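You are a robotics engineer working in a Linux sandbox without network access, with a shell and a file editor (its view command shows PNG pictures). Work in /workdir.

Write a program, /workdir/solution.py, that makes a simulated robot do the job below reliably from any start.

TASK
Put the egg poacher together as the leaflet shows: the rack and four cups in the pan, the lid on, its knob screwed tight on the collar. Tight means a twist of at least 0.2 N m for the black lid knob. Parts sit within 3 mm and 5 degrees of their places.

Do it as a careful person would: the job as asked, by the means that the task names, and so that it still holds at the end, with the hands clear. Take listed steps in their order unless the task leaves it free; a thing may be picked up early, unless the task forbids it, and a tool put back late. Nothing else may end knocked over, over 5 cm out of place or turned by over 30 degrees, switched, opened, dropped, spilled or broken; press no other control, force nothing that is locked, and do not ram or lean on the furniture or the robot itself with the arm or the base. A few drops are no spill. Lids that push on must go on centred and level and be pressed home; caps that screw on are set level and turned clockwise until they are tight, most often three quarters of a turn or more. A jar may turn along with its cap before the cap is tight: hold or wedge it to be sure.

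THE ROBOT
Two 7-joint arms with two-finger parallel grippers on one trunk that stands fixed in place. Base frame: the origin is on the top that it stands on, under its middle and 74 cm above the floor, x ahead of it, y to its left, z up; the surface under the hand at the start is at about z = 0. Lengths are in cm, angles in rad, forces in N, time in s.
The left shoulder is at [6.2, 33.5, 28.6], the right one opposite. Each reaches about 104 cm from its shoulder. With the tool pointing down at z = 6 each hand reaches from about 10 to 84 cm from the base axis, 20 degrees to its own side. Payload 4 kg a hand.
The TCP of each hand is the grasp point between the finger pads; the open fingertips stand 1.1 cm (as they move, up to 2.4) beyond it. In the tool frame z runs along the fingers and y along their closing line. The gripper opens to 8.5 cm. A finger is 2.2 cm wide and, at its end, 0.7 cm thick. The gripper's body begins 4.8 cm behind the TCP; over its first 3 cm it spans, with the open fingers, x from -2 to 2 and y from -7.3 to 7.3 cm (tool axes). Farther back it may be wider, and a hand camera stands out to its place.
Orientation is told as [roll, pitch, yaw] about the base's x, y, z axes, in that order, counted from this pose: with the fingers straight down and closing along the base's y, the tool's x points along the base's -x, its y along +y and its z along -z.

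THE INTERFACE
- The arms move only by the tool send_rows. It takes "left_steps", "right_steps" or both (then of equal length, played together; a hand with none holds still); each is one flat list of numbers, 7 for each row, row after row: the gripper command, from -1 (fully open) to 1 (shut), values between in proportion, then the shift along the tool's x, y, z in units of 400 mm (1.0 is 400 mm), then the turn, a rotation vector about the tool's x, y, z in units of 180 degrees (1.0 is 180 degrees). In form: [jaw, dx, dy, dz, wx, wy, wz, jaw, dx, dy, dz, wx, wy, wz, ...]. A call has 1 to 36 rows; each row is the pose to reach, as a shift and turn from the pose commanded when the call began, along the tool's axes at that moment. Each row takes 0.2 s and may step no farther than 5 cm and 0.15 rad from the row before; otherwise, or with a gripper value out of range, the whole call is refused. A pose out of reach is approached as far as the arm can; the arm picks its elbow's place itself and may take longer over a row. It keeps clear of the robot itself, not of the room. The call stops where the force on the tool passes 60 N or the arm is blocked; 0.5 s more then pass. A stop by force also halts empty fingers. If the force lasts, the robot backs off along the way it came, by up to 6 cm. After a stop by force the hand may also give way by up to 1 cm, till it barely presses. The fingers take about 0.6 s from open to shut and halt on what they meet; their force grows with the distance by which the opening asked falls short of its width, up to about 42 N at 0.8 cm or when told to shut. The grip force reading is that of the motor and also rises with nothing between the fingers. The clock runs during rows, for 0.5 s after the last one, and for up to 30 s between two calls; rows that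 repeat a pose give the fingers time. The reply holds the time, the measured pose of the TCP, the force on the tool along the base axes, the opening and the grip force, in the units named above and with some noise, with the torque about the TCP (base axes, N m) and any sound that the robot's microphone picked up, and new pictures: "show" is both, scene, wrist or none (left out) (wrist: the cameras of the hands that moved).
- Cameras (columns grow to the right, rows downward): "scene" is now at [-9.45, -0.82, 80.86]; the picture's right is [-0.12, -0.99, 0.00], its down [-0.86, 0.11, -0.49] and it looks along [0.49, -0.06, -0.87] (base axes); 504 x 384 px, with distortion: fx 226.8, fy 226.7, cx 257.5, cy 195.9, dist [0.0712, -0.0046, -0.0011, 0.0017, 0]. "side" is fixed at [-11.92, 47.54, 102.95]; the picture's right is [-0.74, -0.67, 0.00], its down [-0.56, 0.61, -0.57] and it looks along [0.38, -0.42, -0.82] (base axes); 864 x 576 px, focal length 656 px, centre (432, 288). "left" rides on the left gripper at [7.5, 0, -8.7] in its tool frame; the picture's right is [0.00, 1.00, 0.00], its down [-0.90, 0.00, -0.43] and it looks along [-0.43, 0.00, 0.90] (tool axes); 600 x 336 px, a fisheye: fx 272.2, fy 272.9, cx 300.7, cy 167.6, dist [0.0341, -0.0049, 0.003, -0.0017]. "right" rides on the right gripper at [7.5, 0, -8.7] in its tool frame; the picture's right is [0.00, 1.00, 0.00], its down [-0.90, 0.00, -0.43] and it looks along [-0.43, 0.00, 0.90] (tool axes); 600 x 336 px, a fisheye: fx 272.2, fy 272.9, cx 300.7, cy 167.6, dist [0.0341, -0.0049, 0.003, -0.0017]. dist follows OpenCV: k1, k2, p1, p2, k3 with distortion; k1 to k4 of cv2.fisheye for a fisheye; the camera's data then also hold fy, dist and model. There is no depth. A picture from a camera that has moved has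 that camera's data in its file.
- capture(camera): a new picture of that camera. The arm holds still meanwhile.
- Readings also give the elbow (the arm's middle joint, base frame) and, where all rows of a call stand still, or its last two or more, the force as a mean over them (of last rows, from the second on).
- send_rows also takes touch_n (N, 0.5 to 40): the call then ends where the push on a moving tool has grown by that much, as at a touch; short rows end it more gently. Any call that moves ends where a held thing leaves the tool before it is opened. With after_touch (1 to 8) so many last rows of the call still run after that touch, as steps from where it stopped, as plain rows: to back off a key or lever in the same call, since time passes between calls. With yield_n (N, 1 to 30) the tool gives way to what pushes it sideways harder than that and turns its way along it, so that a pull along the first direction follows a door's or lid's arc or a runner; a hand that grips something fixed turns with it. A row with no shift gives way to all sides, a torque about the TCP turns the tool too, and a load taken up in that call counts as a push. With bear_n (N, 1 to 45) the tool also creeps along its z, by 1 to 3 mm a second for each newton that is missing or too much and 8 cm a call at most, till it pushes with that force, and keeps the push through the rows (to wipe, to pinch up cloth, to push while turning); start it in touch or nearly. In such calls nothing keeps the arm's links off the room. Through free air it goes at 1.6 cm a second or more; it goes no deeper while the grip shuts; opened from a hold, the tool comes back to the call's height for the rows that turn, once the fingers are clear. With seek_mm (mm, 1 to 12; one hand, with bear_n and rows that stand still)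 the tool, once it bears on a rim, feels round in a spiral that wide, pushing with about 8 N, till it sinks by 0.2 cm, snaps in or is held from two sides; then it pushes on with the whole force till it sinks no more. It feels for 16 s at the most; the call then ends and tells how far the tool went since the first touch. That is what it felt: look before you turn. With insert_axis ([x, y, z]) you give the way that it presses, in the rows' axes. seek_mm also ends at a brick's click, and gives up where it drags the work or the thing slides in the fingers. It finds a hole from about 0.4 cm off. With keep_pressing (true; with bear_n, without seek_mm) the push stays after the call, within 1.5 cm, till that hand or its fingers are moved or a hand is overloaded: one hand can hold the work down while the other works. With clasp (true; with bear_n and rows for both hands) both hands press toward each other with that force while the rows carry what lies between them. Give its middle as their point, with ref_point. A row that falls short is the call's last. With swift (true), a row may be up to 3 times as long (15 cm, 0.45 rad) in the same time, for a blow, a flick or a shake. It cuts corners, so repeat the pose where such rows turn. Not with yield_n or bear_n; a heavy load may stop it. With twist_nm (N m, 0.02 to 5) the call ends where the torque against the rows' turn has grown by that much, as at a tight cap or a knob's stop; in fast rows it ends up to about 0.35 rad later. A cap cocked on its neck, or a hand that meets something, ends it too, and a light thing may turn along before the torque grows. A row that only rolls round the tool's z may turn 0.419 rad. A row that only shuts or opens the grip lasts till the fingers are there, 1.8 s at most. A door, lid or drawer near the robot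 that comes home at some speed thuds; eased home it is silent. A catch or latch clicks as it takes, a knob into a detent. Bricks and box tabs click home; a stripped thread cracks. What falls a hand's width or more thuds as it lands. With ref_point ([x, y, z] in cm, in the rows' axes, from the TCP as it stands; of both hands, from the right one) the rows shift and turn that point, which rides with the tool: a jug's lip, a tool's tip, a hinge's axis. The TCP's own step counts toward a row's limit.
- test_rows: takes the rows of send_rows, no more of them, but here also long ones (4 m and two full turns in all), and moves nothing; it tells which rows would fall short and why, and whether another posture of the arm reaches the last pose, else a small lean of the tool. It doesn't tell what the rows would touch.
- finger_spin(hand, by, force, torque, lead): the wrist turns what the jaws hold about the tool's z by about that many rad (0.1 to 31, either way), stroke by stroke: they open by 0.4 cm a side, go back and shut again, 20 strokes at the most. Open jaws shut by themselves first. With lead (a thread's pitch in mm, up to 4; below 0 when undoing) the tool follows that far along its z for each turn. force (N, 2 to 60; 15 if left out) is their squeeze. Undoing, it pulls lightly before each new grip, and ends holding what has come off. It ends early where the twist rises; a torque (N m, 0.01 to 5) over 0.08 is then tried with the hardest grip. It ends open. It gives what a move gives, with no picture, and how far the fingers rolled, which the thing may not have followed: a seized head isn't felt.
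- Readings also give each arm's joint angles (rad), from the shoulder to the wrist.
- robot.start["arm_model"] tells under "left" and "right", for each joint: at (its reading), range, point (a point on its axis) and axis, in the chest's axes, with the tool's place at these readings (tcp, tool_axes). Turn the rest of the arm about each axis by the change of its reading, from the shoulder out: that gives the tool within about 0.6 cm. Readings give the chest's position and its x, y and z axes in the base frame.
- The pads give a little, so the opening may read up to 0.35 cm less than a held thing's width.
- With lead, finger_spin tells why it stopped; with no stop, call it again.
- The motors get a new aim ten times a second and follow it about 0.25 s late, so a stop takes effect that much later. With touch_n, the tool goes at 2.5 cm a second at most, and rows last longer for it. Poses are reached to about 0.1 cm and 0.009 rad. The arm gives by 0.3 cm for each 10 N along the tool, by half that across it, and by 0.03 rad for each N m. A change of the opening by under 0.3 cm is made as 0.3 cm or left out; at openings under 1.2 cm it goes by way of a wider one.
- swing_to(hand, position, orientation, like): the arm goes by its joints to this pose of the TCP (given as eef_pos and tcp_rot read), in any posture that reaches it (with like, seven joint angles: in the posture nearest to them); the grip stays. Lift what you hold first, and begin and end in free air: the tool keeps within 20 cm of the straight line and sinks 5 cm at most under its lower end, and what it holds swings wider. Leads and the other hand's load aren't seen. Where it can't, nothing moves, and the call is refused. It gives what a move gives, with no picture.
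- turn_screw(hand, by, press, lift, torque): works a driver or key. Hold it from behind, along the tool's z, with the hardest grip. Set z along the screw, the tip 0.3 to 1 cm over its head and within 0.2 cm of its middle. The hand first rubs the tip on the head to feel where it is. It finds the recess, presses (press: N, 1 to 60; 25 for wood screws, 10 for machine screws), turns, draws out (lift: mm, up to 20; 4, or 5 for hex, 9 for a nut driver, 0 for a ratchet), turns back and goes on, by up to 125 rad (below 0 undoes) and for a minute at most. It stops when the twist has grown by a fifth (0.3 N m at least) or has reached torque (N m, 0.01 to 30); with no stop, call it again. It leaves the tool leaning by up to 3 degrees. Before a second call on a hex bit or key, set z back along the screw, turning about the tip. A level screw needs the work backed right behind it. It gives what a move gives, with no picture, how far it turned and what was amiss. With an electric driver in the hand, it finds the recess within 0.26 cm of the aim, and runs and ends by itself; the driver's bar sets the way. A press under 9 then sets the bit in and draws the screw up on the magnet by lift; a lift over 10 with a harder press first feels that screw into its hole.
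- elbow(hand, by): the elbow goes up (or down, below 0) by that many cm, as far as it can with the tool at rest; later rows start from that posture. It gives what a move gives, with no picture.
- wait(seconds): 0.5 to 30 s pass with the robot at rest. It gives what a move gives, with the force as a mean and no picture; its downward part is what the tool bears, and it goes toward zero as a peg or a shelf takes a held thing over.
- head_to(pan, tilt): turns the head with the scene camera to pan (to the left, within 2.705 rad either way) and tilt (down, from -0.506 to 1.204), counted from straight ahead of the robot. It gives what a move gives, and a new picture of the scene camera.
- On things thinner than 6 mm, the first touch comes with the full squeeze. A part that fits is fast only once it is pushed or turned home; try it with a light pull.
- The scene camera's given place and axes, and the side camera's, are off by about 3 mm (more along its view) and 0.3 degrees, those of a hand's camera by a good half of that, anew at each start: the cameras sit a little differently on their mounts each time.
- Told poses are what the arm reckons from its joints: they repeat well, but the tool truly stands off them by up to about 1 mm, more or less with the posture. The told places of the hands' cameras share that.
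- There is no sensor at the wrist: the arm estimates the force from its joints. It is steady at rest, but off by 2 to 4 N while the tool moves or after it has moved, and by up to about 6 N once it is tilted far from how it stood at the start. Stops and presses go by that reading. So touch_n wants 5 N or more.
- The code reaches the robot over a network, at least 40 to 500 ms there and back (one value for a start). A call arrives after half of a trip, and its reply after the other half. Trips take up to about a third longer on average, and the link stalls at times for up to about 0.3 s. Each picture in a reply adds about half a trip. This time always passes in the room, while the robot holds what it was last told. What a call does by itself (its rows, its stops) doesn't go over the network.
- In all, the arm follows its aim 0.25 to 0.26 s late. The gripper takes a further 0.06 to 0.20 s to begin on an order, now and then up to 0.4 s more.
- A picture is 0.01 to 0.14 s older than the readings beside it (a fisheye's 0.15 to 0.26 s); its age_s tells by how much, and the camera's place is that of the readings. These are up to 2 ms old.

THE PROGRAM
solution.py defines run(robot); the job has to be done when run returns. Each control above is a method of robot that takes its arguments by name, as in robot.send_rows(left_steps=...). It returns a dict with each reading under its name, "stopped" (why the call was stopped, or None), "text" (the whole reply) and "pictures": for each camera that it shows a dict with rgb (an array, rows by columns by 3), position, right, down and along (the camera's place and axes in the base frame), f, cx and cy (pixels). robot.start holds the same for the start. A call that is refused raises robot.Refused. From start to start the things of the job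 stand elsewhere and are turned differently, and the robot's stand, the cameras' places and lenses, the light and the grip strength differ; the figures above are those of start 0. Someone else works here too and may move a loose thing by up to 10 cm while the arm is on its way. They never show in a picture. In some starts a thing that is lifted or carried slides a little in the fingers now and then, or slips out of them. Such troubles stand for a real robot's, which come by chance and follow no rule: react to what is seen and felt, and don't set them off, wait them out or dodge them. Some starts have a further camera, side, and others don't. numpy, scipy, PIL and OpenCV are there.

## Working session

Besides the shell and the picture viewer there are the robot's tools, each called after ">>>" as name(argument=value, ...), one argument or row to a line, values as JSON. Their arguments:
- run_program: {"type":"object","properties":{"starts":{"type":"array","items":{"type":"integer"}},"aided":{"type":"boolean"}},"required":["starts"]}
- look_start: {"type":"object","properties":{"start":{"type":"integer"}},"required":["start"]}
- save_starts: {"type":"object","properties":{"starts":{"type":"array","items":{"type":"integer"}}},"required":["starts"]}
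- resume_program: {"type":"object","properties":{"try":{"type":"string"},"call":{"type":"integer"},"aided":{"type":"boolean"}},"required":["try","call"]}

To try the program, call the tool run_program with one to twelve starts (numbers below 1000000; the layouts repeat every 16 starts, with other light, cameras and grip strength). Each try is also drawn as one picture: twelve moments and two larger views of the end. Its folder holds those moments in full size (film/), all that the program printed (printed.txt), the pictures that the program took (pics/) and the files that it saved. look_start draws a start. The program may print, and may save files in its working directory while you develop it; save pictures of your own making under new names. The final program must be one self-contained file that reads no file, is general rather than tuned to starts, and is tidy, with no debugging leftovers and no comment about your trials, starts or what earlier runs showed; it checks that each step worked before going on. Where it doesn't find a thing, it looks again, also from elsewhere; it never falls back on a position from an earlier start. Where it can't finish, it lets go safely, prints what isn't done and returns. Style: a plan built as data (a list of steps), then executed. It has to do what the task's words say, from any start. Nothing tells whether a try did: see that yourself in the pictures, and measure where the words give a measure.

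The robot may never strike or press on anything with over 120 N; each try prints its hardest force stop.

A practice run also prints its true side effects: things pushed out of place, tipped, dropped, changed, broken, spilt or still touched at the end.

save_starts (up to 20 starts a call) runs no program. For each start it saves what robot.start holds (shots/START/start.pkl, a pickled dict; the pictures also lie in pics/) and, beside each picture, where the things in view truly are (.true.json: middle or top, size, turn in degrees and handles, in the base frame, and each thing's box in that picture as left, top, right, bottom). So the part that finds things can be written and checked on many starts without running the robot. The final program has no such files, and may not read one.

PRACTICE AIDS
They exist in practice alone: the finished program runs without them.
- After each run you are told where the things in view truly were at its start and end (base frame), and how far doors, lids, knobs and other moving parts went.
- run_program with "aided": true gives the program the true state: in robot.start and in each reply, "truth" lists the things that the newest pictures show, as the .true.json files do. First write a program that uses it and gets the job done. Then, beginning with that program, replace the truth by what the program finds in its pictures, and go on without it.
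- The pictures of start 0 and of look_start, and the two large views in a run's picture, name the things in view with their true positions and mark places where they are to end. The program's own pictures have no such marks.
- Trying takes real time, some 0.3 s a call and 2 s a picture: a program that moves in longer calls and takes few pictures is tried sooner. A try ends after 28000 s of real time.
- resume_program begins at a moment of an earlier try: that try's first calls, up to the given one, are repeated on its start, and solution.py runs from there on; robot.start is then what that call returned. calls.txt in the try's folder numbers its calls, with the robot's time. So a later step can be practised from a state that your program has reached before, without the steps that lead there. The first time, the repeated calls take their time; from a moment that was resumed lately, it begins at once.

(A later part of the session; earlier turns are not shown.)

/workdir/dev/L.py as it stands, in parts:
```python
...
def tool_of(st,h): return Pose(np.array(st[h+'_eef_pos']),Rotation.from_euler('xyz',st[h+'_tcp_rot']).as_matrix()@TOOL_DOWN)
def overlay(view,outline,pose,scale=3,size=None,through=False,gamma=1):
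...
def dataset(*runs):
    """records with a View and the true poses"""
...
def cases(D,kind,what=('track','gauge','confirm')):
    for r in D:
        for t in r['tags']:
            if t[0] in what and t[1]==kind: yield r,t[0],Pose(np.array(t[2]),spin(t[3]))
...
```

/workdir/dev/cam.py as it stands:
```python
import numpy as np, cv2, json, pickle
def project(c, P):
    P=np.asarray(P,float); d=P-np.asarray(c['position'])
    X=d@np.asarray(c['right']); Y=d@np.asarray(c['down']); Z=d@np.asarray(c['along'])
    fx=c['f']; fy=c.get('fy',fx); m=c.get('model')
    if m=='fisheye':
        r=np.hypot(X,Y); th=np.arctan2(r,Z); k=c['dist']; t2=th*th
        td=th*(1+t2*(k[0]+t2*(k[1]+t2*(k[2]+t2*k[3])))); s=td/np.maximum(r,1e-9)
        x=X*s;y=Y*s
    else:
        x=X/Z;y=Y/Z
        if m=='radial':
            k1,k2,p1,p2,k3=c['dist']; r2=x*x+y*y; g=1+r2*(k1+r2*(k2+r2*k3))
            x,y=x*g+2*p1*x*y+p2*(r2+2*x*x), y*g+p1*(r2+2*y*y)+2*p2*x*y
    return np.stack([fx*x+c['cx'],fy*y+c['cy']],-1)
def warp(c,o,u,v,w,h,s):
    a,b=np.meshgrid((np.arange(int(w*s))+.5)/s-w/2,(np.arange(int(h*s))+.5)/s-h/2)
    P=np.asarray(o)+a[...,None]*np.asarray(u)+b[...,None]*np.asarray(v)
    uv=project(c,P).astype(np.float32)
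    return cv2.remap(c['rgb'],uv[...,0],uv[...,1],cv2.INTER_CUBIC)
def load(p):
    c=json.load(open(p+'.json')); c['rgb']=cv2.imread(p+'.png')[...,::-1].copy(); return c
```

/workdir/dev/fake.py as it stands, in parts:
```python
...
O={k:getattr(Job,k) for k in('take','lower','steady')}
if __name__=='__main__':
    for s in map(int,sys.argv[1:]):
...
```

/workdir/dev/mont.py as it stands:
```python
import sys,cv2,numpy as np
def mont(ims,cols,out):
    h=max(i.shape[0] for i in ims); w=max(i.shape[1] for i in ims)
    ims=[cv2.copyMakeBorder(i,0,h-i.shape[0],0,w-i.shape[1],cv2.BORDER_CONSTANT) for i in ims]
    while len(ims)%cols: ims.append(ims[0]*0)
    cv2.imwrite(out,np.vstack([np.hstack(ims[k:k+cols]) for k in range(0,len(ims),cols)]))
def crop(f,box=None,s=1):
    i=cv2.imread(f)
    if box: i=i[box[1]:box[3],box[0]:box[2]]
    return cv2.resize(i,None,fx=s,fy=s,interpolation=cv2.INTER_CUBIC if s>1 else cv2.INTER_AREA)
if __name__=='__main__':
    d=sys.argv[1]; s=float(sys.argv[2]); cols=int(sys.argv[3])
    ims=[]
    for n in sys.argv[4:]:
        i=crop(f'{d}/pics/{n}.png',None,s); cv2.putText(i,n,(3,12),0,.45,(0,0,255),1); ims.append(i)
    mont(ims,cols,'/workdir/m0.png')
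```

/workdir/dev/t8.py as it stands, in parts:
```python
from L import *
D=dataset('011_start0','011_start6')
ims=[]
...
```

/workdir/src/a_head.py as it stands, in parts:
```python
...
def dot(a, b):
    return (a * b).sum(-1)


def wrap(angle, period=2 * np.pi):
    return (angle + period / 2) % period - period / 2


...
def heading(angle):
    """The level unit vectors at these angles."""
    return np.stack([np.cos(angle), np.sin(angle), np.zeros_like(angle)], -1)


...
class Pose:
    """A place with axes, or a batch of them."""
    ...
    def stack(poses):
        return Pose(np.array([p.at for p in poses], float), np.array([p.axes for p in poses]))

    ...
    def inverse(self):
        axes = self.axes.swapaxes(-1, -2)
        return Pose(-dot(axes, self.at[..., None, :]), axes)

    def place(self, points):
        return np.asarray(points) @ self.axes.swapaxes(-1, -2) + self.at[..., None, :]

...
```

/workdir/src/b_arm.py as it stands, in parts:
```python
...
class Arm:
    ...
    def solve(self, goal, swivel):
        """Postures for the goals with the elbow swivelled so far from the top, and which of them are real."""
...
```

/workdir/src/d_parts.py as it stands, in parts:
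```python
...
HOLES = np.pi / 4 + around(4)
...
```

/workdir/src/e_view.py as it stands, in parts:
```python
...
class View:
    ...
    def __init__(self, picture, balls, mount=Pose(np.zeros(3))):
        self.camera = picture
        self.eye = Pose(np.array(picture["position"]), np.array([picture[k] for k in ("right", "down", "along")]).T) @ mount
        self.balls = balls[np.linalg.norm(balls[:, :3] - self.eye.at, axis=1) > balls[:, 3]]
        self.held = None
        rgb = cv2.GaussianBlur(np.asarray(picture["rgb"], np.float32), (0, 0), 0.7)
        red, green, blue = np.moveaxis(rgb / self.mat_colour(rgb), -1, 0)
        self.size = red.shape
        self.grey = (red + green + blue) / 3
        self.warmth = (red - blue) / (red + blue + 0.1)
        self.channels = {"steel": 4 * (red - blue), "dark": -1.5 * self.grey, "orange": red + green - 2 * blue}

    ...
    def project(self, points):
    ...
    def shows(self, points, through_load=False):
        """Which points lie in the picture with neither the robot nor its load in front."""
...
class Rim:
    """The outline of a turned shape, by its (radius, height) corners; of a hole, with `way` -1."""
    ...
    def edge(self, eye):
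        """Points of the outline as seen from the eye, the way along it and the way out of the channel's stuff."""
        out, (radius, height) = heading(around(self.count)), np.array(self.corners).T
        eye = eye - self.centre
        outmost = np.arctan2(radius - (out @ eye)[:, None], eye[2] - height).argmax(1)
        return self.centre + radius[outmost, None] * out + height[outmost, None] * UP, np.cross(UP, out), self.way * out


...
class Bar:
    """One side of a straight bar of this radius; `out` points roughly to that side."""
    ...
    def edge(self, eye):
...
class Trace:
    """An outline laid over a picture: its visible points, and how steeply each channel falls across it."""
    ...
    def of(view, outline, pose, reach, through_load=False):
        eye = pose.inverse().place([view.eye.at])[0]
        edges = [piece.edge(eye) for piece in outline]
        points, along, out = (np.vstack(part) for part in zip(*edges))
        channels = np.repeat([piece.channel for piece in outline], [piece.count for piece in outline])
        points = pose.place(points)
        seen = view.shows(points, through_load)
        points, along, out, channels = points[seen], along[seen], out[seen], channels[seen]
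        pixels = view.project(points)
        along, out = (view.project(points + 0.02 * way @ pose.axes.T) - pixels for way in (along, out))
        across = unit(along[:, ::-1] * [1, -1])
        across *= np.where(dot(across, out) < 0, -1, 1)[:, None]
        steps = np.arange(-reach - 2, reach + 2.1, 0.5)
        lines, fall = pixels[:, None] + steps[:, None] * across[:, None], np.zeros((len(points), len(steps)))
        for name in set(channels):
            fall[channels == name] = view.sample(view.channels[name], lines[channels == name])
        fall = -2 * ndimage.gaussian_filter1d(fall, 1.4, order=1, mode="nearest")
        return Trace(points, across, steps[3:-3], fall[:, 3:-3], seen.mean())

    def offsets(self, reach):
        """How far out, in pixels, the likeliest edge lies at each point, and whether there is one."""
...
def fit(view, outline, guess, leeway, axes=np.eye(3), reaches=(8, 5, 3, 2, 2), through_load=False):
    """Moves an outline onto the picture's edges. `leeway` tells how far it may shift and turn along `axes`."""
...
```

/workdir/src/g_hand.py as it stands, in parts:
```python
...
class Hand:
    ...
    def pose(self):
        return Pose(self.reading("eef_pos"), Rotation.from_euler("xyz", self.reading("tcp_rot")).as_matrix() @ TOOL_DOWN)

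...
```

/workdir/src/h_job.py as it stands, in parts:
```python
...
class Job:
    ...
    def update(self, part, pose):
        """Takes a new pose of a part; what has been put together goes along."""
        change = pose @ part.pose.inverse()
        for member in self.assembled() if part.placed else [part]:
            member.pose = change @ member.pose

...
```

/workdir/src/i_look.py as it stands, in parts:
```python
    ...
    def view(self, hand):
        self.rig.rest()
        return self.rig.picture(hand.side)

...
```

View /workdir/m0.png

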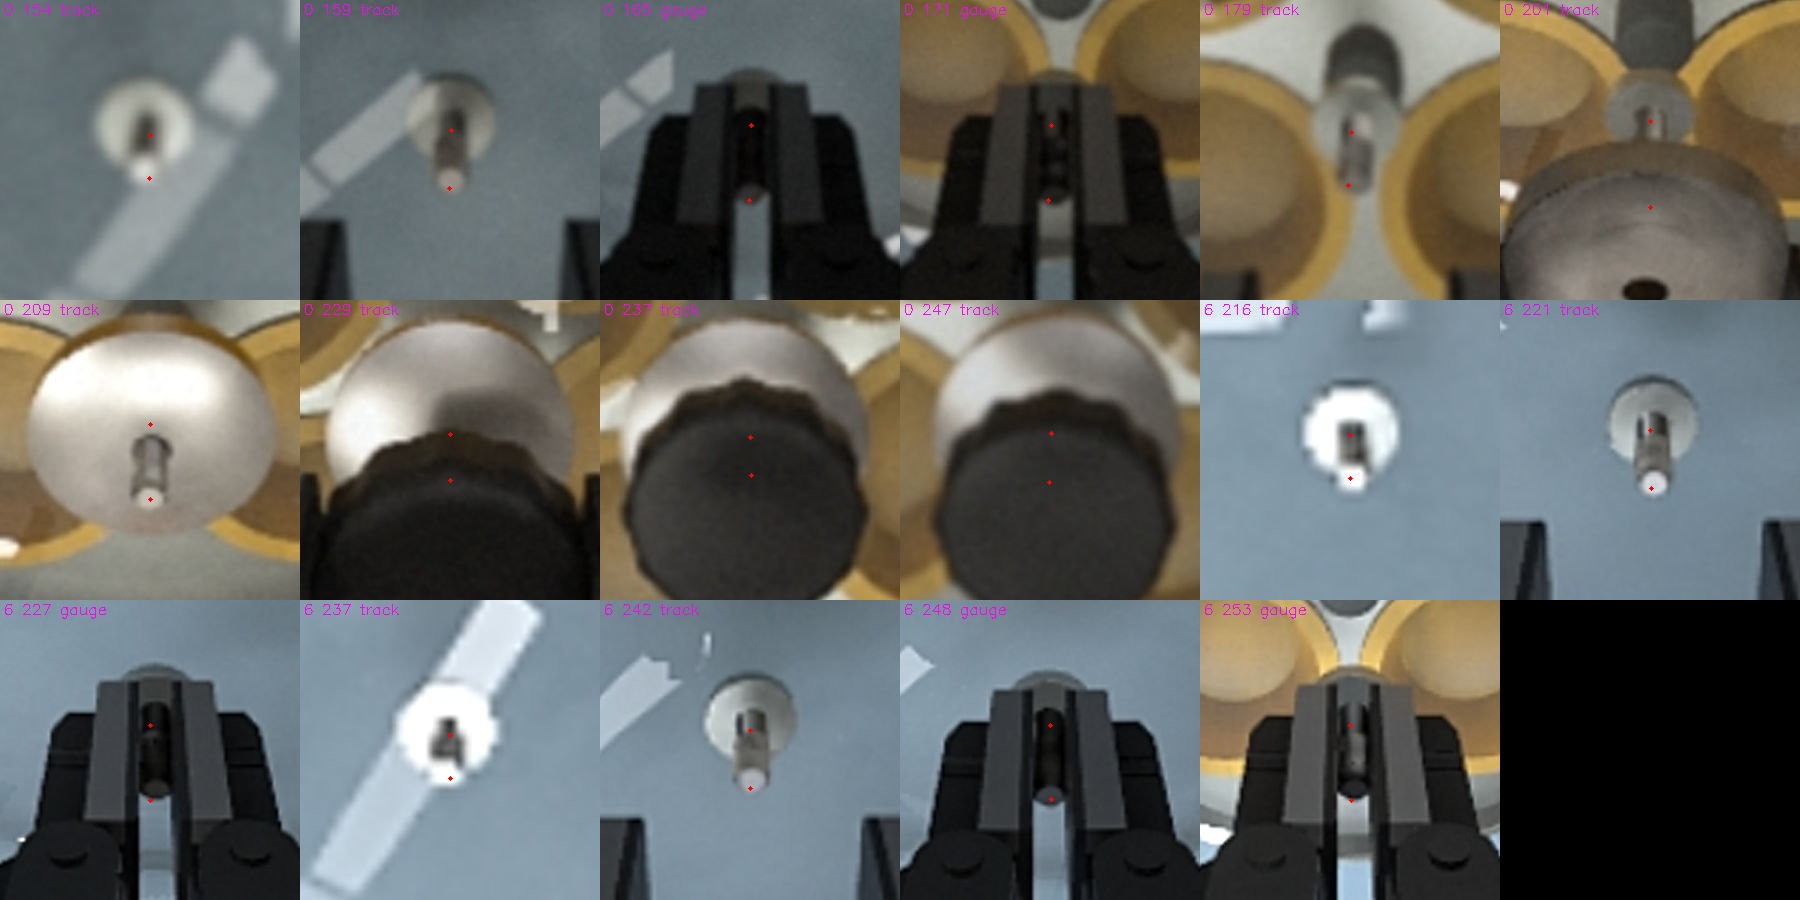

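```bash
cd /workdir && python3 - <<'E'
import re
s=open('src/e_view.py').read()
s=s.replace('''        self.channels = {"steel": 4 * (red - blue), "dark": -1.5 * self.grey, "orange": red + green - 2 * blue}''',
'''        self.channels = {"steel": 4 * (red - blue), "dark": -1.5 * self.grey, "orange": red + green - 2 * blue,
                         "either": self.grey}''')
s=s.replace('''        return Trace(points, across''','''        fall[channels == "either"] = np.abs(fall[channels == "either"])
        return Trace(points, across''')
open('src/e_view.py','w').write(s)
E
cat > src/f_find.py <<'E'
SCREENS = {"rack": ((0.1, 0, 10.1),), "lid": ((0.6, 9.0, 10.8),), "cup": ((2.8, 0, 3.7), (1.2, 0, 2.9), (0, 0, 2.4)),
           "collar": ((0.3, 0, 2.3),), "knob": ((2.6, 0, 2.0), (1.3, 0, 2.0))}
G = dict(pan_r=10.3, pan_z=5.5, h_z=4.5, h_x=13.4, h_y=2.7, h_r=.4, rack_r=9.9, rack_z=.1, hole_r=3.15, hole_z=.1, hole_c=5.27, lid_r=10.3, lid_z=0.9, li_r=9.6, li_z=0.0,
         cup_r=3.5, cup_z=2.85, cup_rb=2.2, ci_r=2.87, ci_z=2.85, col_r=2.0, col_z=.5, ch_r=.3, ch_z=.9, knob_r=1.75, knob_z1=2.6, knob_z0=1.4)
def outlines():
    g=type('g',(),G)
    handles=[]
    for end, side in product((-1, 1), (-1, 1)):
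        handles.append(Bar("dark", ((end * g.h_x, -1.5, g.h_z), (end * g.h_x, 1.5, g.h_z)), (side*end, 0, 0), g.h_r, 8))
        for leg in (-1, 1):
            handles.append(Bar("dark", ((end * 11.2, leg * g.h_y, g.h_z), (end * 12.2, leg * g.h_y, g.h_z)), (0, side*leg, 0), g.h_r, 4))
    return {
    "pan": [Rim("steel", ((g.pan_r, g.pan_z),), 90), *handles],
    "rack": [Rim("steel", ((g.rack_r, g.rack_z),), 90), *(Rim("either", ((g.hole_r, g.hole_z),), 24, g.hole_c * heading(a), -1) for a in HOLES)],
    "lid": [Rim("steel", ((g.lid_r, g.lid_z),), 120), Rim("steel", ((g.li_r, g.li_z),), 120, way=-1)],
    "cup": [Rim("orange", ((g.cup_r, g.cup_z), (g.cup_r, g.cup_z-.2), (g.cup_rb, 0)), 60)],
    "collar": [Rim("either", ((g.col_r, g.col_z),), 48), Rim("dark", ((g.ch_r, g.ch_z),), 24)],
    "knob": [Rim("dark", ((g.knob_r, g.knob_z1), (g.knob_r, g.knob_z0)), 48)]}
E
cat > dev/tune.py <<'E'
from L import *
def pts(o,pose,view):
    eye=pose.inverse().place([view.eye.at])[0]
    return pose.place(np.vstack([p.edge(eye)[0] for p in o]))
def tune(D,kind,names,sel=lambda r,w,p:True,pieces=slice(None),reaches=(6,5,4,3,3,3)):
    C=[c for c in cases(D,kind) if sel(*c)]
    for reach in reaches:
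        A=[];B=[];F=[]
        o=outlines()[kind][pieces]
        for r,w,p in C:
            v=r['view']; P=pts(o,p,v); seen=v.shows(P,w=='gauge')
            if seen.sum()<8: continue
            t=Trace.of(v,o,p,reach,w=='gauge'); off,f=t.offsets(reach); J=[]
            for n in names:
                G[n]+=.01; J.append(dot(v.project(pts(outlines()[kind][pieces],p,v)[seen])-v.project(P[seen]),t.across)/.01); G[n]-=.01
            A.append(np.stack(J,1));B.append(off);F.append(f)
        A,B,F=np.vstack(A),np.concatenate(B),np.concatenate(F); x=np.zeros(len(names))
        for it in range(6):
            W=F/(1+((B-A@x)/2)**2)**2; x=np.linalg.solve(A.T*W@A+20*np.eye(len(x)),A.T@(W*B))
        for n,d in zip(names,x): G[n]+=d
    print(kind,len(C),{n:round(G[n],2) for n in names},'inl',np.mean(F&(np.abs(B-A@x)<1.5)).round(2))
if __name__=='__main__':
    D=dataset('011_start0','011_start6')
    tune(D,'pan',['pan_r','pan_z'],pieces=slice(0,1))
    tune(D,'pan',['h_x','h_y','h_z','h_r'],pieces=slice(1,None))
    tune(D,'rack',['rack_r','rack_z'],lambda r,w,p:w!='confirm',pieces=slice(0,1))
    tune(D,'rack',['hole_r','hole_z','hole_c'],pieces=slice(1,None))
    for sel in (lambda r,w,p:p.at[2]<1,lambda r,w,p:w=='gauge',lambda r,w,p:p.at[2]>4 and w=='track'):
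        tune(D,'lid',['lid_r','lid_z'],sel,pieces=slice(0,1))
        tune(D,'lid',['li_r','li_z'],sel,pieces=slice(1,2))
    tune(D,'cup',['cup_r','cup_z','cup_rb'])
    tune(D,'collar',['col_r','col_z'],pieces=slice(0,1))
    tune(D,'collar',['ch_r','ch_z'],lambda r,w,p:w!='confirm',pieces=slice(1,2))
    tune(D,'knob',['knob_r','knob_z1','knob_z0'])
E
cd dev && python3 tune.py
```

```text
pan 26 {'pan_r': np.float64(10.26), 'pan_z': np.float64(5.56)} inl 0.82
pan 26 {'h_x': np.float64(13.64), 'h_y': np.float64(2.8), 'h_z': np.float64(3.59), 'h_r': np.float64(0.42)} inl 0.53
rack 10 {'rack_r': np.float64(9.89), 'rack_z': np.float64(0.26)} inl 0.78
rack 12 {'hole_r': np.float64(3.18), 'hole_z': np.float64(0.22), 'hole_c': np.float64(5.33)} inl 0.73
lid 6 {'lid_r': np.float64(10.45), 'lid_z': np.float64(0.76)} inl 0.87
lid 6 {'li_r': np.float64(9.56), 'li_z': np.float64(0.9)} inl 0.95
lid 5 {'lid_r': np.float64(10.5), 'lid_z': np.float64(0.77)} inl 0.85
lid 5 {'li_r': np.float64(9.6), 'li_z': np.float64(0.94)} inl 0.77
lid 20 {'lid_r': np.float64(10.43), 'lid_z': np.float64(0.81)} inl 0.78
lid 20 {'li_r': np.float64(9.54), 'li_z': np.float64(0.98)} inl 0.73
cup 46 {'cup_r': np.float64(3.48), 'cup_z': np.float64(2.88), 'cup_rb': np.float64(2.12)} inl 0.8
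collar 10 {'col_r': np.float64(2.09), 'col_z': np.float64(0.57)} inl 0.5
collar 8 {'ch_r': np.float64(0.29), 'ch_z': np.float64(0.9)} inl 0.71
knob 13 {'knob_r': np.float64(1.68), 'knob_z1': np.float64(2.71), 'knob_z0': np.float64(1.31)} inl 0.53
```

```bash
cd /workdir && python3 - <<'E'
s=open('src/f_find.py').read()
s=s.replace("pan_r=10.3, pan_z=5.5, h_z=4.5, h_x=13.4, h_y=2.7, h_r=.4, rack_r=9.9, rack_z=.1, hole_r=3.15, hole_z=.1, hole_c=5.27, lid_r=10.3, lid_z=0.9, li_r=9.6, li_z=0.0",
"pan_r=10.26, pan_z=5.56, h_z=3.6, h_x=13.55, h_y=2.8, h_r=.42, l_z=3.6, rack_r=9.9, rack_z=.2, hole_r=3.18, hole_z=.2, hole_c=5.3, lid_r=10.45, lid_z=0.78, li_r=9.56, li_z=0.93")
s=s.replace("leg * g.h_y, g.h_z), (end * 12.2, leg * g.h_y, g.h_z))","leg * g.h_y, g.l_z), (end * 12.2, leg * g.h_y, g.l_z))")
s=s.replace("col_r=2.0, col_z=.5","col_r=2.05, col_z=.55").replace("knob_r=1.75, knob_z1=2.6, knob_z0=1.4","knob_r=1.7, knob_z1=2.7, knob_z0=1.3")
open('src/f_find.py','w').write(s)
E
cd dev && cat > t9.py <<'E'
from tune import *
D=dataset('011_start0','011_start6')
for z in (2.5,3.6,4.6):
    G.update(h_z=z,l_z=z); tune(D,'pan',['h_x','h_y','h_z','l_z','h_r'],pieces=slice(1,None),reaches=(10,8,6,5,4,3,3,3))
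G.update(h_z=3.6,l_z=3.6,h_x=13.55,h_y=2.8,h_r=.42)
ims=[]
C=list(cases(D,'pan'))
for r,w,p in [C[i] for i in (0,1,2,3,4,5,11,12,13,14,16,25)]:
    im=overlay(r['view'],outlines()['pan'],p,size=450); ims.append(im)
mont(ims,4,'../m0.png')
E
python3 t9.py
```

```text
pan 26 {'h_x': np.float64(13.29), 'h_y': np.float64(2.79), 'h_z': np.float64(2.33), 'l_z': np.float64(3.68), 'h_r': np.float64(0.45)} inl 0.61
pan 26 {'h_x': np.float64(13.11), 'h_y': np.float64(2.78), 'h_z': np.float64(4.09), 'l_z': np.float64(3.69), 'h_r': np.float64(0.43)} inl 0.78
pan 26 {'h_x': np.float64(13.11), 'h_y': np.float64(2.78), 'h_z': np.float64(4.09), 'l_z': np.float64(3.69), 'h_r': np.float64(0.43)} inl 0.78
```

View /workdir/m0.png

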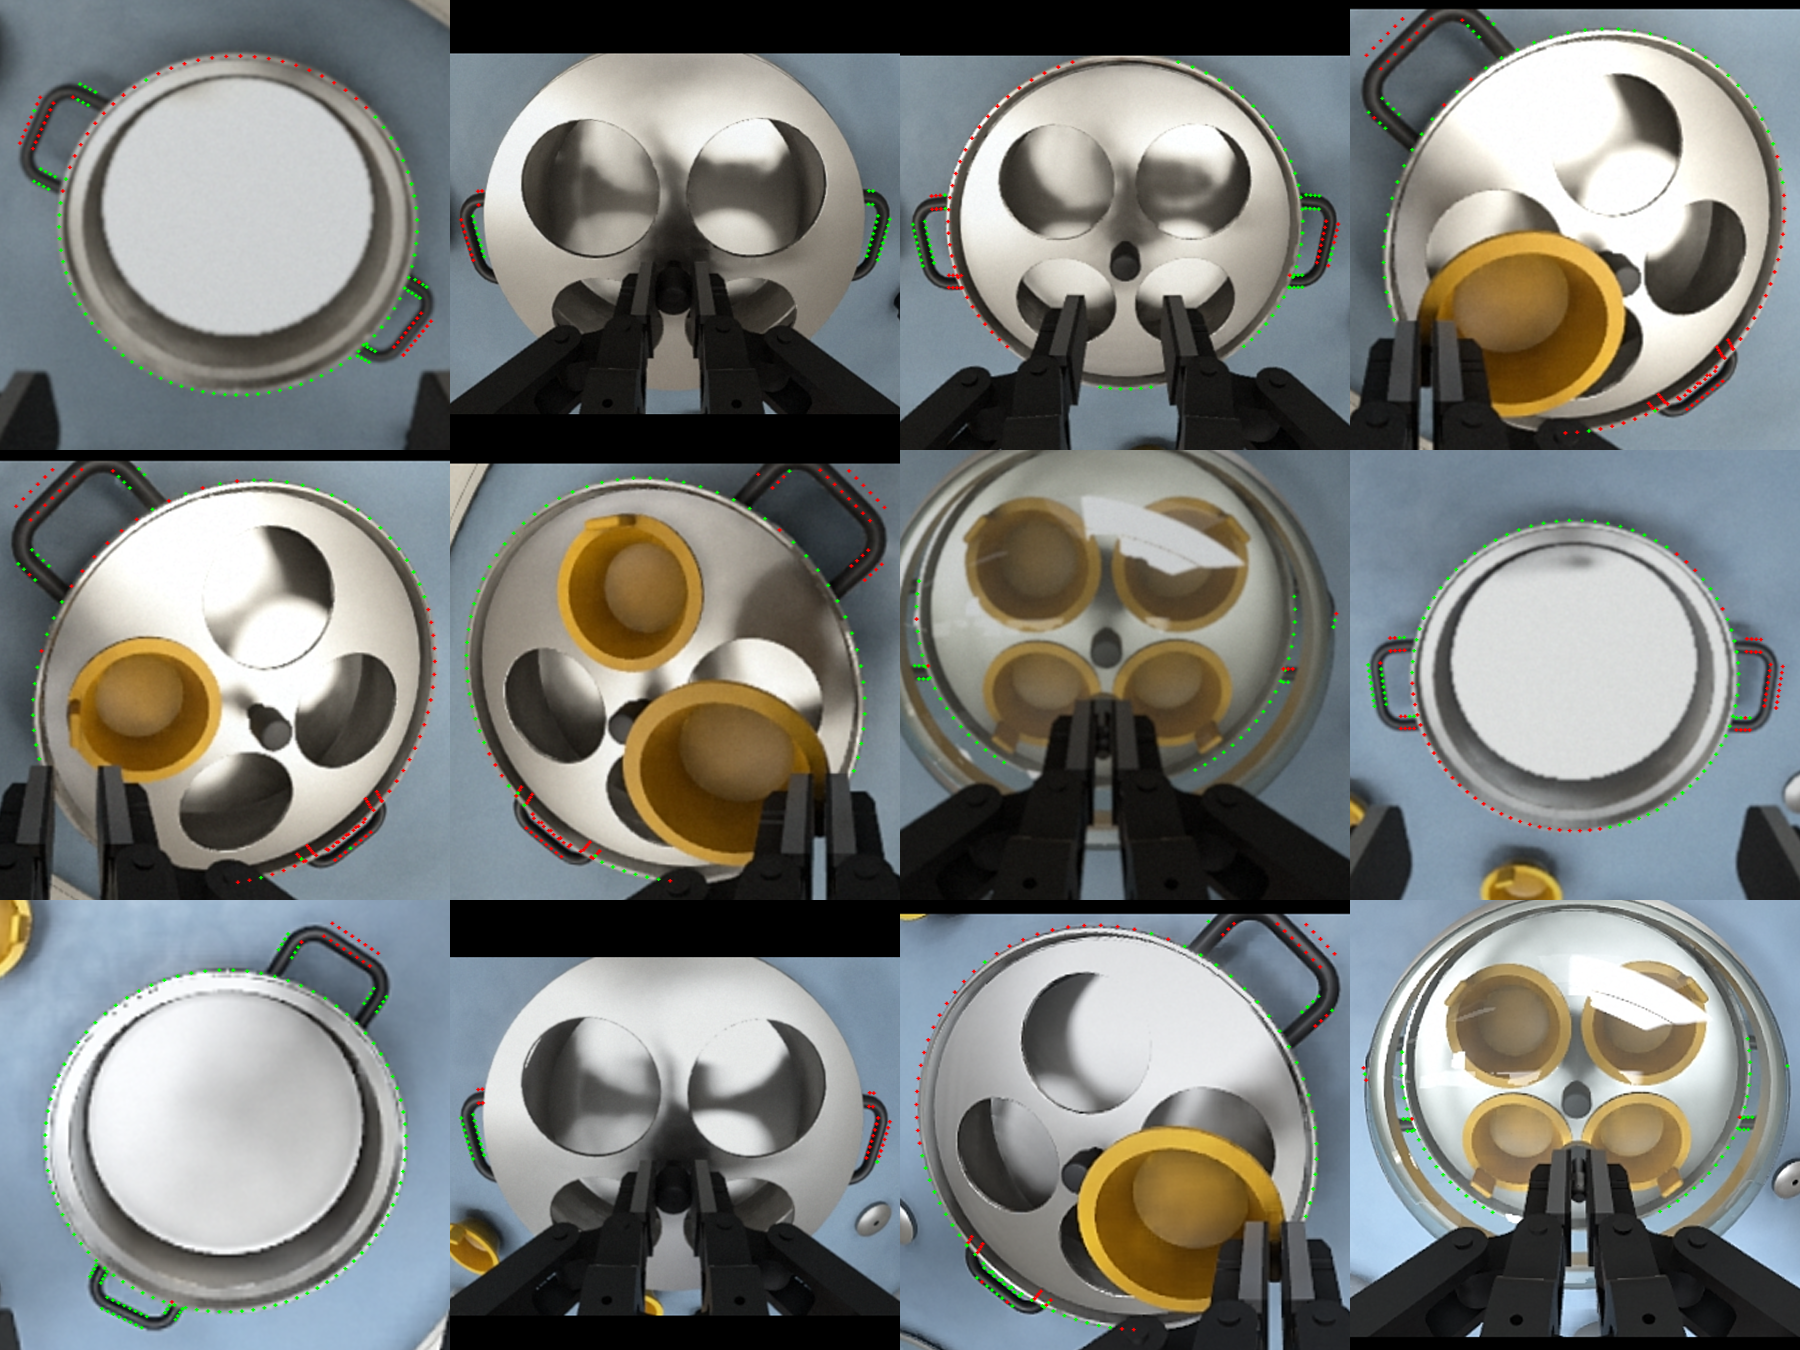

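```bash
cd /workdir && python3 - <<'E'
s=open('src/f_find.py').read()
s=s.replace("h_z=3.6, h_x=13.55, h_y=2.8, h_r=.42, l_z=3.6","h_z=4.09, h_x=13.11, h_y=2.78, h_r=.43, l_z=3.69")
open('src/f_find.py','w').write(s)
E
cd dev && cat > t10.py <<'E'
from tune import *
D=dataset('011_start0','011_start6')
rng=np.random.default_rng(0)
for kind in sys.argv[1:]:
    print(kind)
    for r,w,p in cases(D,kind):
        v=r['view']; tool=tool_of(r['state'],r['cam']); o=outlines()[kind]
        g=Pose(p.at+[*rng.normal(0,.1,2),0],p.axes)
        out=[]
        for oo in ([o]+([o[:1],o[1:]] if kind in('lid','pan','rack','collar') else [])):
            f=fit(v,oo,g,[.3,.3,0,0,0,.03*(kind in('pan','rack'))],through_load=w=='gauge')
            e=tool.axes.T@(f.pose.at-p.at); out.append(f"{e[0]:+.2f} {e[1]:+.2f} {np.degrees(wrap(f.pose.yaw-p.yaw)):+.1f} s{f.support:.2f} d{f.doubt:.2f}")
        print(r['run'][-1],r['n'],r['cam'][0],w[:5],v.held.kind.name[:4] if v.held else '-   ',' | '.join(out))
E
python3 t10.py pan lid
```

```text
pan
0 11 r track -    +0.10 -0.08 +0.4 s0.99 d0.02 | +0.15 -0.02 -0.0 s1.00 d0.03 | +0.10 -0.08 +0.4 s0.98 d0.03
0 32 l track rack -0.01 -0.09 +0.4 s1.00 d0.04 | +0.06 -0.01 +0.0 s0.00 dinf | -0.01 -0.09 +0.4 s1.00 d0.04
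0 40 l track -    +0.01 -0.10 +0.4 s0.98 d0.02 | +0.04 -0.10 -0.0 s1.00 d0.02 | -0.03 -0.10 +0.4 s0.97 d0.03
0 59 l track cup -0.03 +0.05 +0.4 s0.76 d0.02 | -0.03 +0.08 -0.0 s0.82 d0.03 | -0.03 +0.01 +0.2 s0.75 d0.04
0 67 l track -    -0.03 +0.08 +0.5 s0.79 d0.02 | -0.03 +0.10 -0.0 s0.81 d0.03 | +0.00 +0.05 +0.5 s0.75 d0.04
0 87 l track cup +0.00 -0.06 +0.3 s0.82 d0.02 | -0.01 -0.07 -0.0 s0.85 d0.02 | +0.01 -0.03 +0.4 s0.78 d0.04
0 95 l track -    -0.02 -0.06 +0.4 s0.84 d0.02 | -0.03 -0.07 -0.0 s0.85 d0.02 | -0.01 -0.02 +0.4 s0.80 d0.04
0 116 r track cup +0.09 -0.09 +0.2 s0.93 d0.02 | +0.10 -0.08 +0.0 s0.92 d0.02 | +0.03 -0.04 +0.5 s0.97 d0.19
0 124 r track -    +0.09 -0.09 +0.1 s0.94 d0.02 | +0.09 -0.08 +0.0 s0.93 d0.02 | +0.04 -0.06 +0.4 s0.97 d0.19
0 143 r track cup +0.06 -0.03 +0.3 s0.84 d0.02 | +0.06 -0.03 +0.0 s0.93 d0.02 | +0.08 -0.02 +0.3 s0.76 d0.04
0 151 r track -    +0.05 -0.05 +0.3 s0.87 d0.02 | +0.05 -0.03 +0.0 s0.94 d0.02 | +0.06 -0.05 +0.3 s0.78 d0.04
0 171 r track lid +0.04 -0.03 +0.5 s0.94 d0.03 | +0.05 -0.04 -0.0 s0.97 d0.05 | +0.04 +0.00 +0.5 s0.93 d0.10
6 10 l track -    -0.14 -0.10 -0.0 s1.00 d0.02 | -0.10 -0.09 -0.0 s1.00 d0.03 | -0.15 -0.11 -0.0 s1.00 d0.03
6 23 r track -    -0.05 +0.03 -0.0 s1.00 d0.02 | -0.07 +0.02 -0.0 s1.00 d0.03 | -0.04 +0.04 -0.0 s1.00 d0.03
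6 45 l track rack -0.15 -0.10 -0.1 s0.95 d0.04 | -0.05 -0.02 +0.0 s0.00 dinf | -0.15 -0.10 -0.1 s0.95 d0.04
6 53 l track -    -0.14 -0.11 +0.0 s0.98 d0.01 | -0.14 -0.11 +0.0 s1.00 d0.02 | -0.13 -0.12 +0.0 s0.97 d0.03
6 74 r track cup -0.10 +0.09 +0.2 s0.89 d0.02 | -0.11 +0.06 +0.0 s0.99 d0.02 | +0.00 +0.01 -0.4 s0.78 d0.04
6 82 r track -    -0.08 +0.08 +0.2 s0.84 d0.02 | -0.09 +0.05 +0.0 s0.97 d0.02 | -0.03 +0.06 -0.0 s0.69 d0.04
6 101 r track cup +0.01 +0.12 +0.2 s0.97 d0.02 | +0.02 +0.09 +0.0 s0.99 d0.02 | -0.06 +0.08 -0.2 s0.97 d0.19
6 109 r track -    -0.00 +0.11 +0.2 s0.96 d0.02 | +0.00 +0.09 +0.0 s0.96 d0.02 | -0.02 +0.13 +0.1 s0.91 d0.19
6 151 r track cup +0.03 +0.01 -0.0 s0.85 d0.02 | +0.03 +0.02 +0.0 s0.94 d0.02 | +0.05 -0.02 -0.0 s0.73 d0.05
6 159 r track -    +0.02 -0.00 -0.1 s0.83 d0.02 | +0.01 +0.03 +0.0 s0.87 d0.02 | +0.07 +0.02 +0.2 s0.73 d0.05
6 204 l track cup -0.12 +0.01 -0.0 s0.82 d0.02 | -0.12 +0.01 +0.0 s0.89 d0.02 | -0.08 -0.01 -0.2 s0.75 d0.05
6 212 l track -    -0.14 +0.04 +0.1 s0.84 d0.02 | -0.14 +0.03 +0.0 s0.94 d0.03 | -0.08 -0.01 -0.3 s0.75 d0.05
6 233 l track -    -0.11 +0.07 -0.1 s0.99 d0.03 | -0.10 +0.07 -0.0 s1.00 d0.03 | -0.12 -0.02 -0.6 s1.00 d0.19
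6 253 r track lid +0.05 +0.02 -0.0 s0.96 d0.03 | +0.05 +0.02 +0.0 s1.00 d0.05 | +0.04 +0.22 +0.0 s0.86 d0.10
lid
0 154 r track -    +0.04 -0.13 +0.0 s0.82 d0.02 | +0.04 -0.12 +0.0 s0.75 d0.03 | +0.02 -0.14 +0.0 s0.89 d0.03
0 159 r track -    +0.03 -0.01 +0.0 s0.91 d0.01 | +0.04 -0.01 +0.0 s0.82 d0.02 | +0.03 -0.02 +0.0 s1.00 d0.02
0 165 r gauge lid +0.04 -0.02 +0.0 s0.88 d0.01 | +0.04 -0.02 +0.0 s0.78 d0.02 | +0.03 -0.02 +0.0 s0.97 d0.01
0 171 r gauge lid +0.05 -0.01 +0.0 s0.57 d0.02 | +0.07 +0.02 +0.0 s0.71 d0.02 | +0.04 -0.03 +0.0 s0.42 d0.02
0 179 r track -    -0.01 +0.07 +0.0 s0.85 d0.01 | -0.02 +0.06 +0.0 s0.85 d0.02 | -0.00 +0.08 +0.0 s0.86 d0.02
0 179 r confi -    -0.01 +0.07 +0.0 s0.85 d0.01 | -0.02 +0.06 +0.0 s0.84 d0.02 | -0.00 +0.07 +0.0 s0.86 d0.02
0 201 l track coll -0.03 -0.02 +0.0 s0.74 d0.02 | -0.04 -0.01 +0.0 s0.88 d0.03 | -0.03 -0.03 +0.0 s0.63 d0.02
0 209 l track -    -0.05 -0.01 +0.0 s0.75 d0.02 | -0.05 -0.01 +0.0 s0.81 d0.03 | -0.05 -0.02 +0.0 s0.69 d0.02
0 229 l track knob -0.04 -0.01 +0.0 s0.91 d0.01 | -0.04 +0.01 +0.0 s0.82 d0.02 | -0.04 -0.01 +0.0 s1.00 d0.01
0 237 l track -    -0.03 -0.12 +0.0 s0.88 d0.01 | -0.03 -0.12 +0.0 s0.79 d0.03 | -0.02 -0.12 +0.0 s0.97 d0.02
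0 247 r track -    +0.07 +0.05 +0.0 s0.80 d0.01 | +0.06 +0.05 +0.0 s0.80 d0.02 | +0.08 +0.05 +0.0 s0.79 d0.02
0 353 l track -    +0.10 +0.10 +0.0 s0.67 d0.02 | +0.07 +0.10 +0.0 s0.80 d0.03 | +0.12 +0.08 +0.0 s0.52 d0.04
0 363 r track -    -0.04 -0.03 +0.0 s0.80 d0.01 | -0.05 -0.02 +0.0 s0.85 d0.02 | -0.04 -0.03 +0.0 s0.73 d0.02
0 471 r track -    +0.16 -0.07 +0.0 s0.75 d0.02 | +0.12 -0.07 +0.0 s0.79 d0.02 | +0.18 -0.08 +0.0 s0.61 d0.03
0 483 r track -    +0.08 +0.07 +0.0 s0.81 d0.01 | +0.07 +0.09 +0.0 s0.84 d0.02 | +0.10 +0.07 +0.0 s0.81 d0.02
6 216 r track -    -0.07 +0.04 +0.0 s0.89 d0.02 | -0.08 +0.04 +0.0 s0.80 d0.03 | -0.06 +0.04 +0.0 s0.98 d0.02
6 221 r track -    -0.03 +0.06 +0.0 s0.96 d0.01 | -0.03 +0.07 +0.0 s0.91 d0.02 | -0.02 +0.06 +0.0 s1.00 d0.01
6 227 r gauge lid +0.07 +0.08 +0.0 s0.92 d0.01 | +0.06 +0.08 +0.0 s0.86 d0.02 | +0.08 +0.07 +0.0 s0.97 d0.01
6 237 r track -    -0.03 -0.06 +0.0 s0.88 d0.02 | -0.05 -0.05 +0.0 s0.74 d0.03 | -0.01 -0.06 +0.0 s0.99 d0.02
6 242 r track -    +0.03 +0.04 +0.0 s0.95 d0.01 | +0.02 +0.05 +0.0 s0.90 d0.02 | +0.03 +0.03 +0.0 s1.00 d0.01
6 248 r gauge lid +0.04 +0.01 +0.0 s0.72 d0.01 | +0.04 +0.02 +0.0 s0.71 d0.02 | +0.05 +0.00 +0.0 s0.74 d0.02
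6 253 r gauge lid +0.04 +0.08 +0.0 s0.69 d0.01 | +0.03 +0.09 +0.0 s0.82 d0.02 | -0.12 -0.06 +0.0 s0.22 d0.04
6 261 r track -    +0.00 +0.06 +0.0 s0.90 d0.01 | -0.01 +0.07 +0.0 s0.90 d0.02 | +0.01 +0.06 +0.0 s0.90 d0.01
6 261 r confi -    +0.00 +0.06 +0.0 s0.90 d0.01 | -0.01 +0.07 +0.0 s0.90 d0.02 | +0.01 +0.06 +0.0 s0.90 d0.01
6 283 l track coll -0.10 +0.10 +0.0 s0.79 d0.01 | -0.12 +0.11 +0.0 s0.73 d0.02 | -0.09 +0.10 +0.0 s0.87 d0.02
6 291 l track -    -0.12 +0.10 +0.0 s0.83 d0.01 | -0.14 +0.09 +0.0 s0.73 d0.02 | -0.09 +0.10 +0.0 s0.93 d0.02
6 333 l track knob +0.04 -0.10 +0.0 s0.79 d0.02 | +0.04 -0.07 +0.0 s0.75 d0.02 | +0.05 -0.13 +0.0 s0.80 d0.02
6 341 l track -    +0.10 -0.09 +0.0 s0.88 d0.02 | +0.09 -0.07 +0.0 s0.78 d0.02 | +0.12 -0.12 +0.0 s0.92 d0.02
6 352 r track -    -0.06 +0.06 +0.0 s0.92 d0.01 | -0.07 +0.05 +0.0 s0.94 d0.02 | -0.04 +0.06 +0.0 s0.88 d0.02
6 458 l track -    +0.12 -0.02 +0.0 s0.72 d0.03 | +0.06 -0.01 +0.0 s0.70 d0.03 | +0.17 -0.02 +0.0 s0.70 d0.03
6 469 l track -    -0.15 -0.00 +0.0 s0.79 d0.01 | -0.16 -0.00 +0.0 s0.66 d0.02 | -0.13 -0.00 +0.0 s0.90 d0.02
6 576 l track -    -0.11 +0.08 +0.0 s0.70 d0.02 | -0.16 +0.06 +0.0 s0.62 d0.02 | -0.06 +0.08 +0.0 s0.72 d0.03
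6 586 r track -    -0.07 +0.07 +0.0 s0.84 d0.01 | -0.08 +0.06 +0.0 s0.85 d0.02 | -0.05 +0.08 +0.0 s0.85 d0.02
```

```bash
cd /workdir/dev && python3 t10.py rack collar knob; python3 t10.py cup | awk '{print $1,$2,$4,$6,$7,$9}' | paste - - - 
```

```text
rack
0 15 l track -    +0.05 -0.08 +0.1 s1.00 d0.01 | +0.05 -0.08 +0.0 s1.00 d0.02 | +0.05 -0.08 +0.1 s1.00 d0.02
0 20 l track -    +0.04 -0.04 +0.1 s1.00 d0.01 | +0.03 -0.04 -0.0 s1.00 d0.01 | +0.05 -0.05 +0.1 s1.00 d0.01
0 26 l gauge rack +0.04 -0.02 +0.0 s0.96 d0.01 | +0.04 -0.02 +0.0 s0.96 d0.01 | +0.05 -0.02 +0.0 s0.95 d0.01
0 32 l gauge rack +0.04 -0.01 +0.3 s0.69 d0.01 | +0.05 -0.02 +0.0 s0.69 d0.02 | +0.04 -0.01 +0.3 s0.64 d0.02
0 40 l confi -    -0.03 -0.12 +0.0 s0.90 d0.01 | -0.03 -0.12 -0.0 s1.00 d0.02 | -0.00 -0.11 +0.1 s0.91 d0.02
6 13 l track -    -0.19 -0.13 -0.1 s1.00 d0.02 | -0.20 -0.14 +0.0 s1.00 d0.02 | -0.19 -0.13 -0.1 s1.00 d0.02
6 18 l track -    -0.12 -0.02 -0.2 s0.99 d0.01 | -0.10 -0.07 -0.0 s0.91 d0.03 | -0.12 -0.02 -0.2 s0.99 d0.01
6 27 l track -    +0.01 -0.17 -0.2 s0.96 d0.02 | -0.00 -0.18 +0.0 s1.00 d0.03 | +0.02 -0.17 -0.2 s0.92 d0.03
6 33 l track -    -0.03 -0.14 -0.2 s0.97 d0.01 | -0.08 -0.12 +0.0 s0.99 d0.02 | -0.02 -0.13 -0.1 s0.96 d0.01
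6 39 l gauge rack -0.00 -0.17 -0.3 s0.88 d0.01 | -0.06 -0.17 -0.0 s0.91 d0.02 | +0.01 -0.16 -0.3 s0.78 d0.02
6 45 l gauge rack -0.12 -0.10 -0.1 s0.85 d0.02 | -0.19 -0.11 -0.0 s0.96 d0.02 | -0.11 -0.10 -0.1 s0.78 d0.02
6 53 l confi -    -0.13 -0.09 -0.2 s0.85 d0.02 | -0.12 -0.07 +0.0 s0.99 d0.02 | -0.14 -0.11 -0.2 s0.71 d0.02
collar
0 184 l track -    +0.15 -0.09 +0.0 s0.81 d0.02 | +0.16 -0.10 +0.0 s0.71 d0.03 | +0.14 -0.09 +0.0 s1.00 d0.03
0 190 l track -    +0.13 -0.07 +0.0 s0.78 d0.01 | +0.13 -0.06 +0.0 s0.67 d0.02 | +0.12 -0.08 +0.0 s1.00 d0.02
0 196 l gauge coll +0.02 -0.04 +0.0 s0.61 d0.02 | +0.03 +0.00 +0.0 s0.39 d0.03 | +0.02 -0.05 +0.0 s1.00 d0.02
0 201 l gauge coll -0.09 -0.05 +0.0 s0.59 d0.02 | -0.15 -0.08 +0.0 s0.40 d0.04 | -0.07 -0.06 +0.0 s1.00 d0.02
0 209 l confi -    +0.06 -0.10 +0.0 s0.65 d0.02 | +0.05 -0.10 +0.0 s0.56 d0.03 | +0.11 -0.08 +0.0 s0.79 d0.03
6 266 l track -    -0.09 +0.08 +0.0 s0.97 d0.02 | -0.09 +0.08 +0.0 s0.94 d0.02 | -0.09 +0.09 +0.0 s1.00 d0.03
6 272 l track -    -0.05 +0.08 +0.0 s0.90 d0.01 | -0.04 +0.09 +0.0 s0.85 d0.02 | -0.05 +0.08 +0.0 s1.00 d0.02
6 278 l gauge coll -0.04 +0.12 +0.0 s0.59 d0.02 | -0.01 +0.10 +0.0 s0.25 d0.03 | -0.04 +0.12 +0.0 s1.00 d0.02
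6 283 l gauge coll +0.01 +0.03 +0.0 s0.85 d0.01 | +0.02 +0.03 +0.0 s0.72 d0.03 | +0.00 +0.03 +0.0 s1.00 d0.02
6 291 l confi -    -0.02 +0.03 +0.0 s0.71 d0.02 | -0.04 -0.01 +0.0 s0.62 d0.03 | -0.01 +0.04 +0.0 s0.88 d0.03
knob
0 212 l track -    +0.03 -0.13 +0.0 s1.00 d0.02
0 218 l track -    -0.05 -0.12 +0.0 s0.90 d0.02
0 224 l gauge knob -0.11 -0.08 +0.0 s0.94 d0.03
0 229 l gauge knob -0.07 +0.00 +0.0 s0.93 d0.03
0 237 l confi -    -0.02 -0.10 +0.0 s0.94 d0.02
6 294 l track -    -0.06 -0.09 +0.0 s0.81 d0.03
6 299 l track -    -0.06 -0.08 +0.0 s0.54 d0.03
6 305 l gauge knob -0.00 +0.01 +0.0 s0.47 d0.04
6 317 l track -    +0.12 -0.12 +0.0 s0.94 d0.03
6 322 l track -    +0.18 -0.09 +0.0 s0.73 d0.03
6 328 l gauge knob +0.12 -0.08 +0.0 s0.61 d0.04
6 333 l gauge knob +0.25 -0.01 +0.0 s0.62 d0.04
6 341 l confi -    +0.16 -0.08 +0.0 s0.79 d0.03
cup     	0 43 track -0.04 -0.11 s1.00	0 48 track -0.12 +0.02 s0.98
0 54 gauge -0.09 -0.01 s1.00	0 59 gauge -0.11 +0.10 s1.00	0 67 confi -0.10 +0.12 s0.93
0 70 track +0.04 +0.02 s0.97	0 75 track -0.00 +0.04 s0.98	0 81 gauge -0.04 +0.06 s0.95
0 87 gauge -0.01 -0.10 s0.97	0 95 confi -0.08 -0.07 s0.95	0 98 track -0.08 -0.04 s0.95
0 105 track +0.16 -0.00 s0.98	0 111 gauge +0.14 -0.02 s0.91	0 116 gauge +0.09 +0.01 s0.91
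0 124 confi +0.08 +0.00 s0.84	0 127 track +0.06 +0.00 s0.98	0 132 track +0.04 +0.04 s0.96
0 138 gauge +0.08 +0.08 s0.95	0 143 gauge -0.01 +0.10 s0.86	0 151 confi +0.02 +0.01 s0.95
6 58 track +0.06 +0.06 s1.00	6 63 track +0.01 +0.12 s0.98	6 69 gauge -0.05 +0.10 s1.00
6 74 gauge -0.08 -0.03 s0.98	6 82 confi -0.10 -0.04 s1.00	6 85 track -0.10 -0.02 s0.93
6 90 track -0.10 +0.05 s0.98	6 96 gauge -0.03 +0.04 s1.00	6 101 gauge +0.03 +0.07 s1.00
6 109 confi -0.01 +0.03 s0.93	6 112 track -0.11 +0.06 s1.00	6 117 track -0.07 +0.03 s0.98
6 123 gauge +0.00 -0.04 s0.73	6 135 track -0.05 +0.03 s1.00	6 140 track +0.02 +0.03 s0.96
6 146 gauge -0.08 +0.04 s0.98	6 151 gauge +0.09 +0.03 s0.98	6 159 confi +0.04 +0.03 s0.93
6 162 track -0.04 +0.06 s0.95	6 170 track -0.02 -0.09 s0.93	6 176 gauge +0.03 +0.00 s0.69
6 188 track -0.02 -0.19 s0.92	6 193 track -0.07 -0.13 s0.94	6 199 gauge -0.02 -0.10 s1.00
6 204 gauge -0.12 +0.03 s0.88	6 212 confi -0.14 +0.00 s0.83	
```

```bash
cd /workdir/dev && cat > t11.py <<'E'
from tune import *
D=dataset('011_start0','011_start6')
ims=[]
for kind,ns in (('knob',(224,229,299,305,322,328,333,341)),('collar',(190,196,201,209,272,278,283,291))):
  for r,w,p in cases(D,kind):
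    if r['n'] in ns:
        o=outlines()[kind]; f=fit(r['view'],o,p,[.3,.3,0,0,0,0],through_load=w=='gauge')
        im=overlay(r['view'],o,f.pose,size=450,through=w=='gauge',gamma=.6); cv2.putText(im,f"{r['n']} {w} {f.support:.2f}",(3,14),0,.5,(255,0,255),1); ims.append(im)
mont(ims,4,'../m0.png')
E
python3 t11.py
```

```text
(no output)
```

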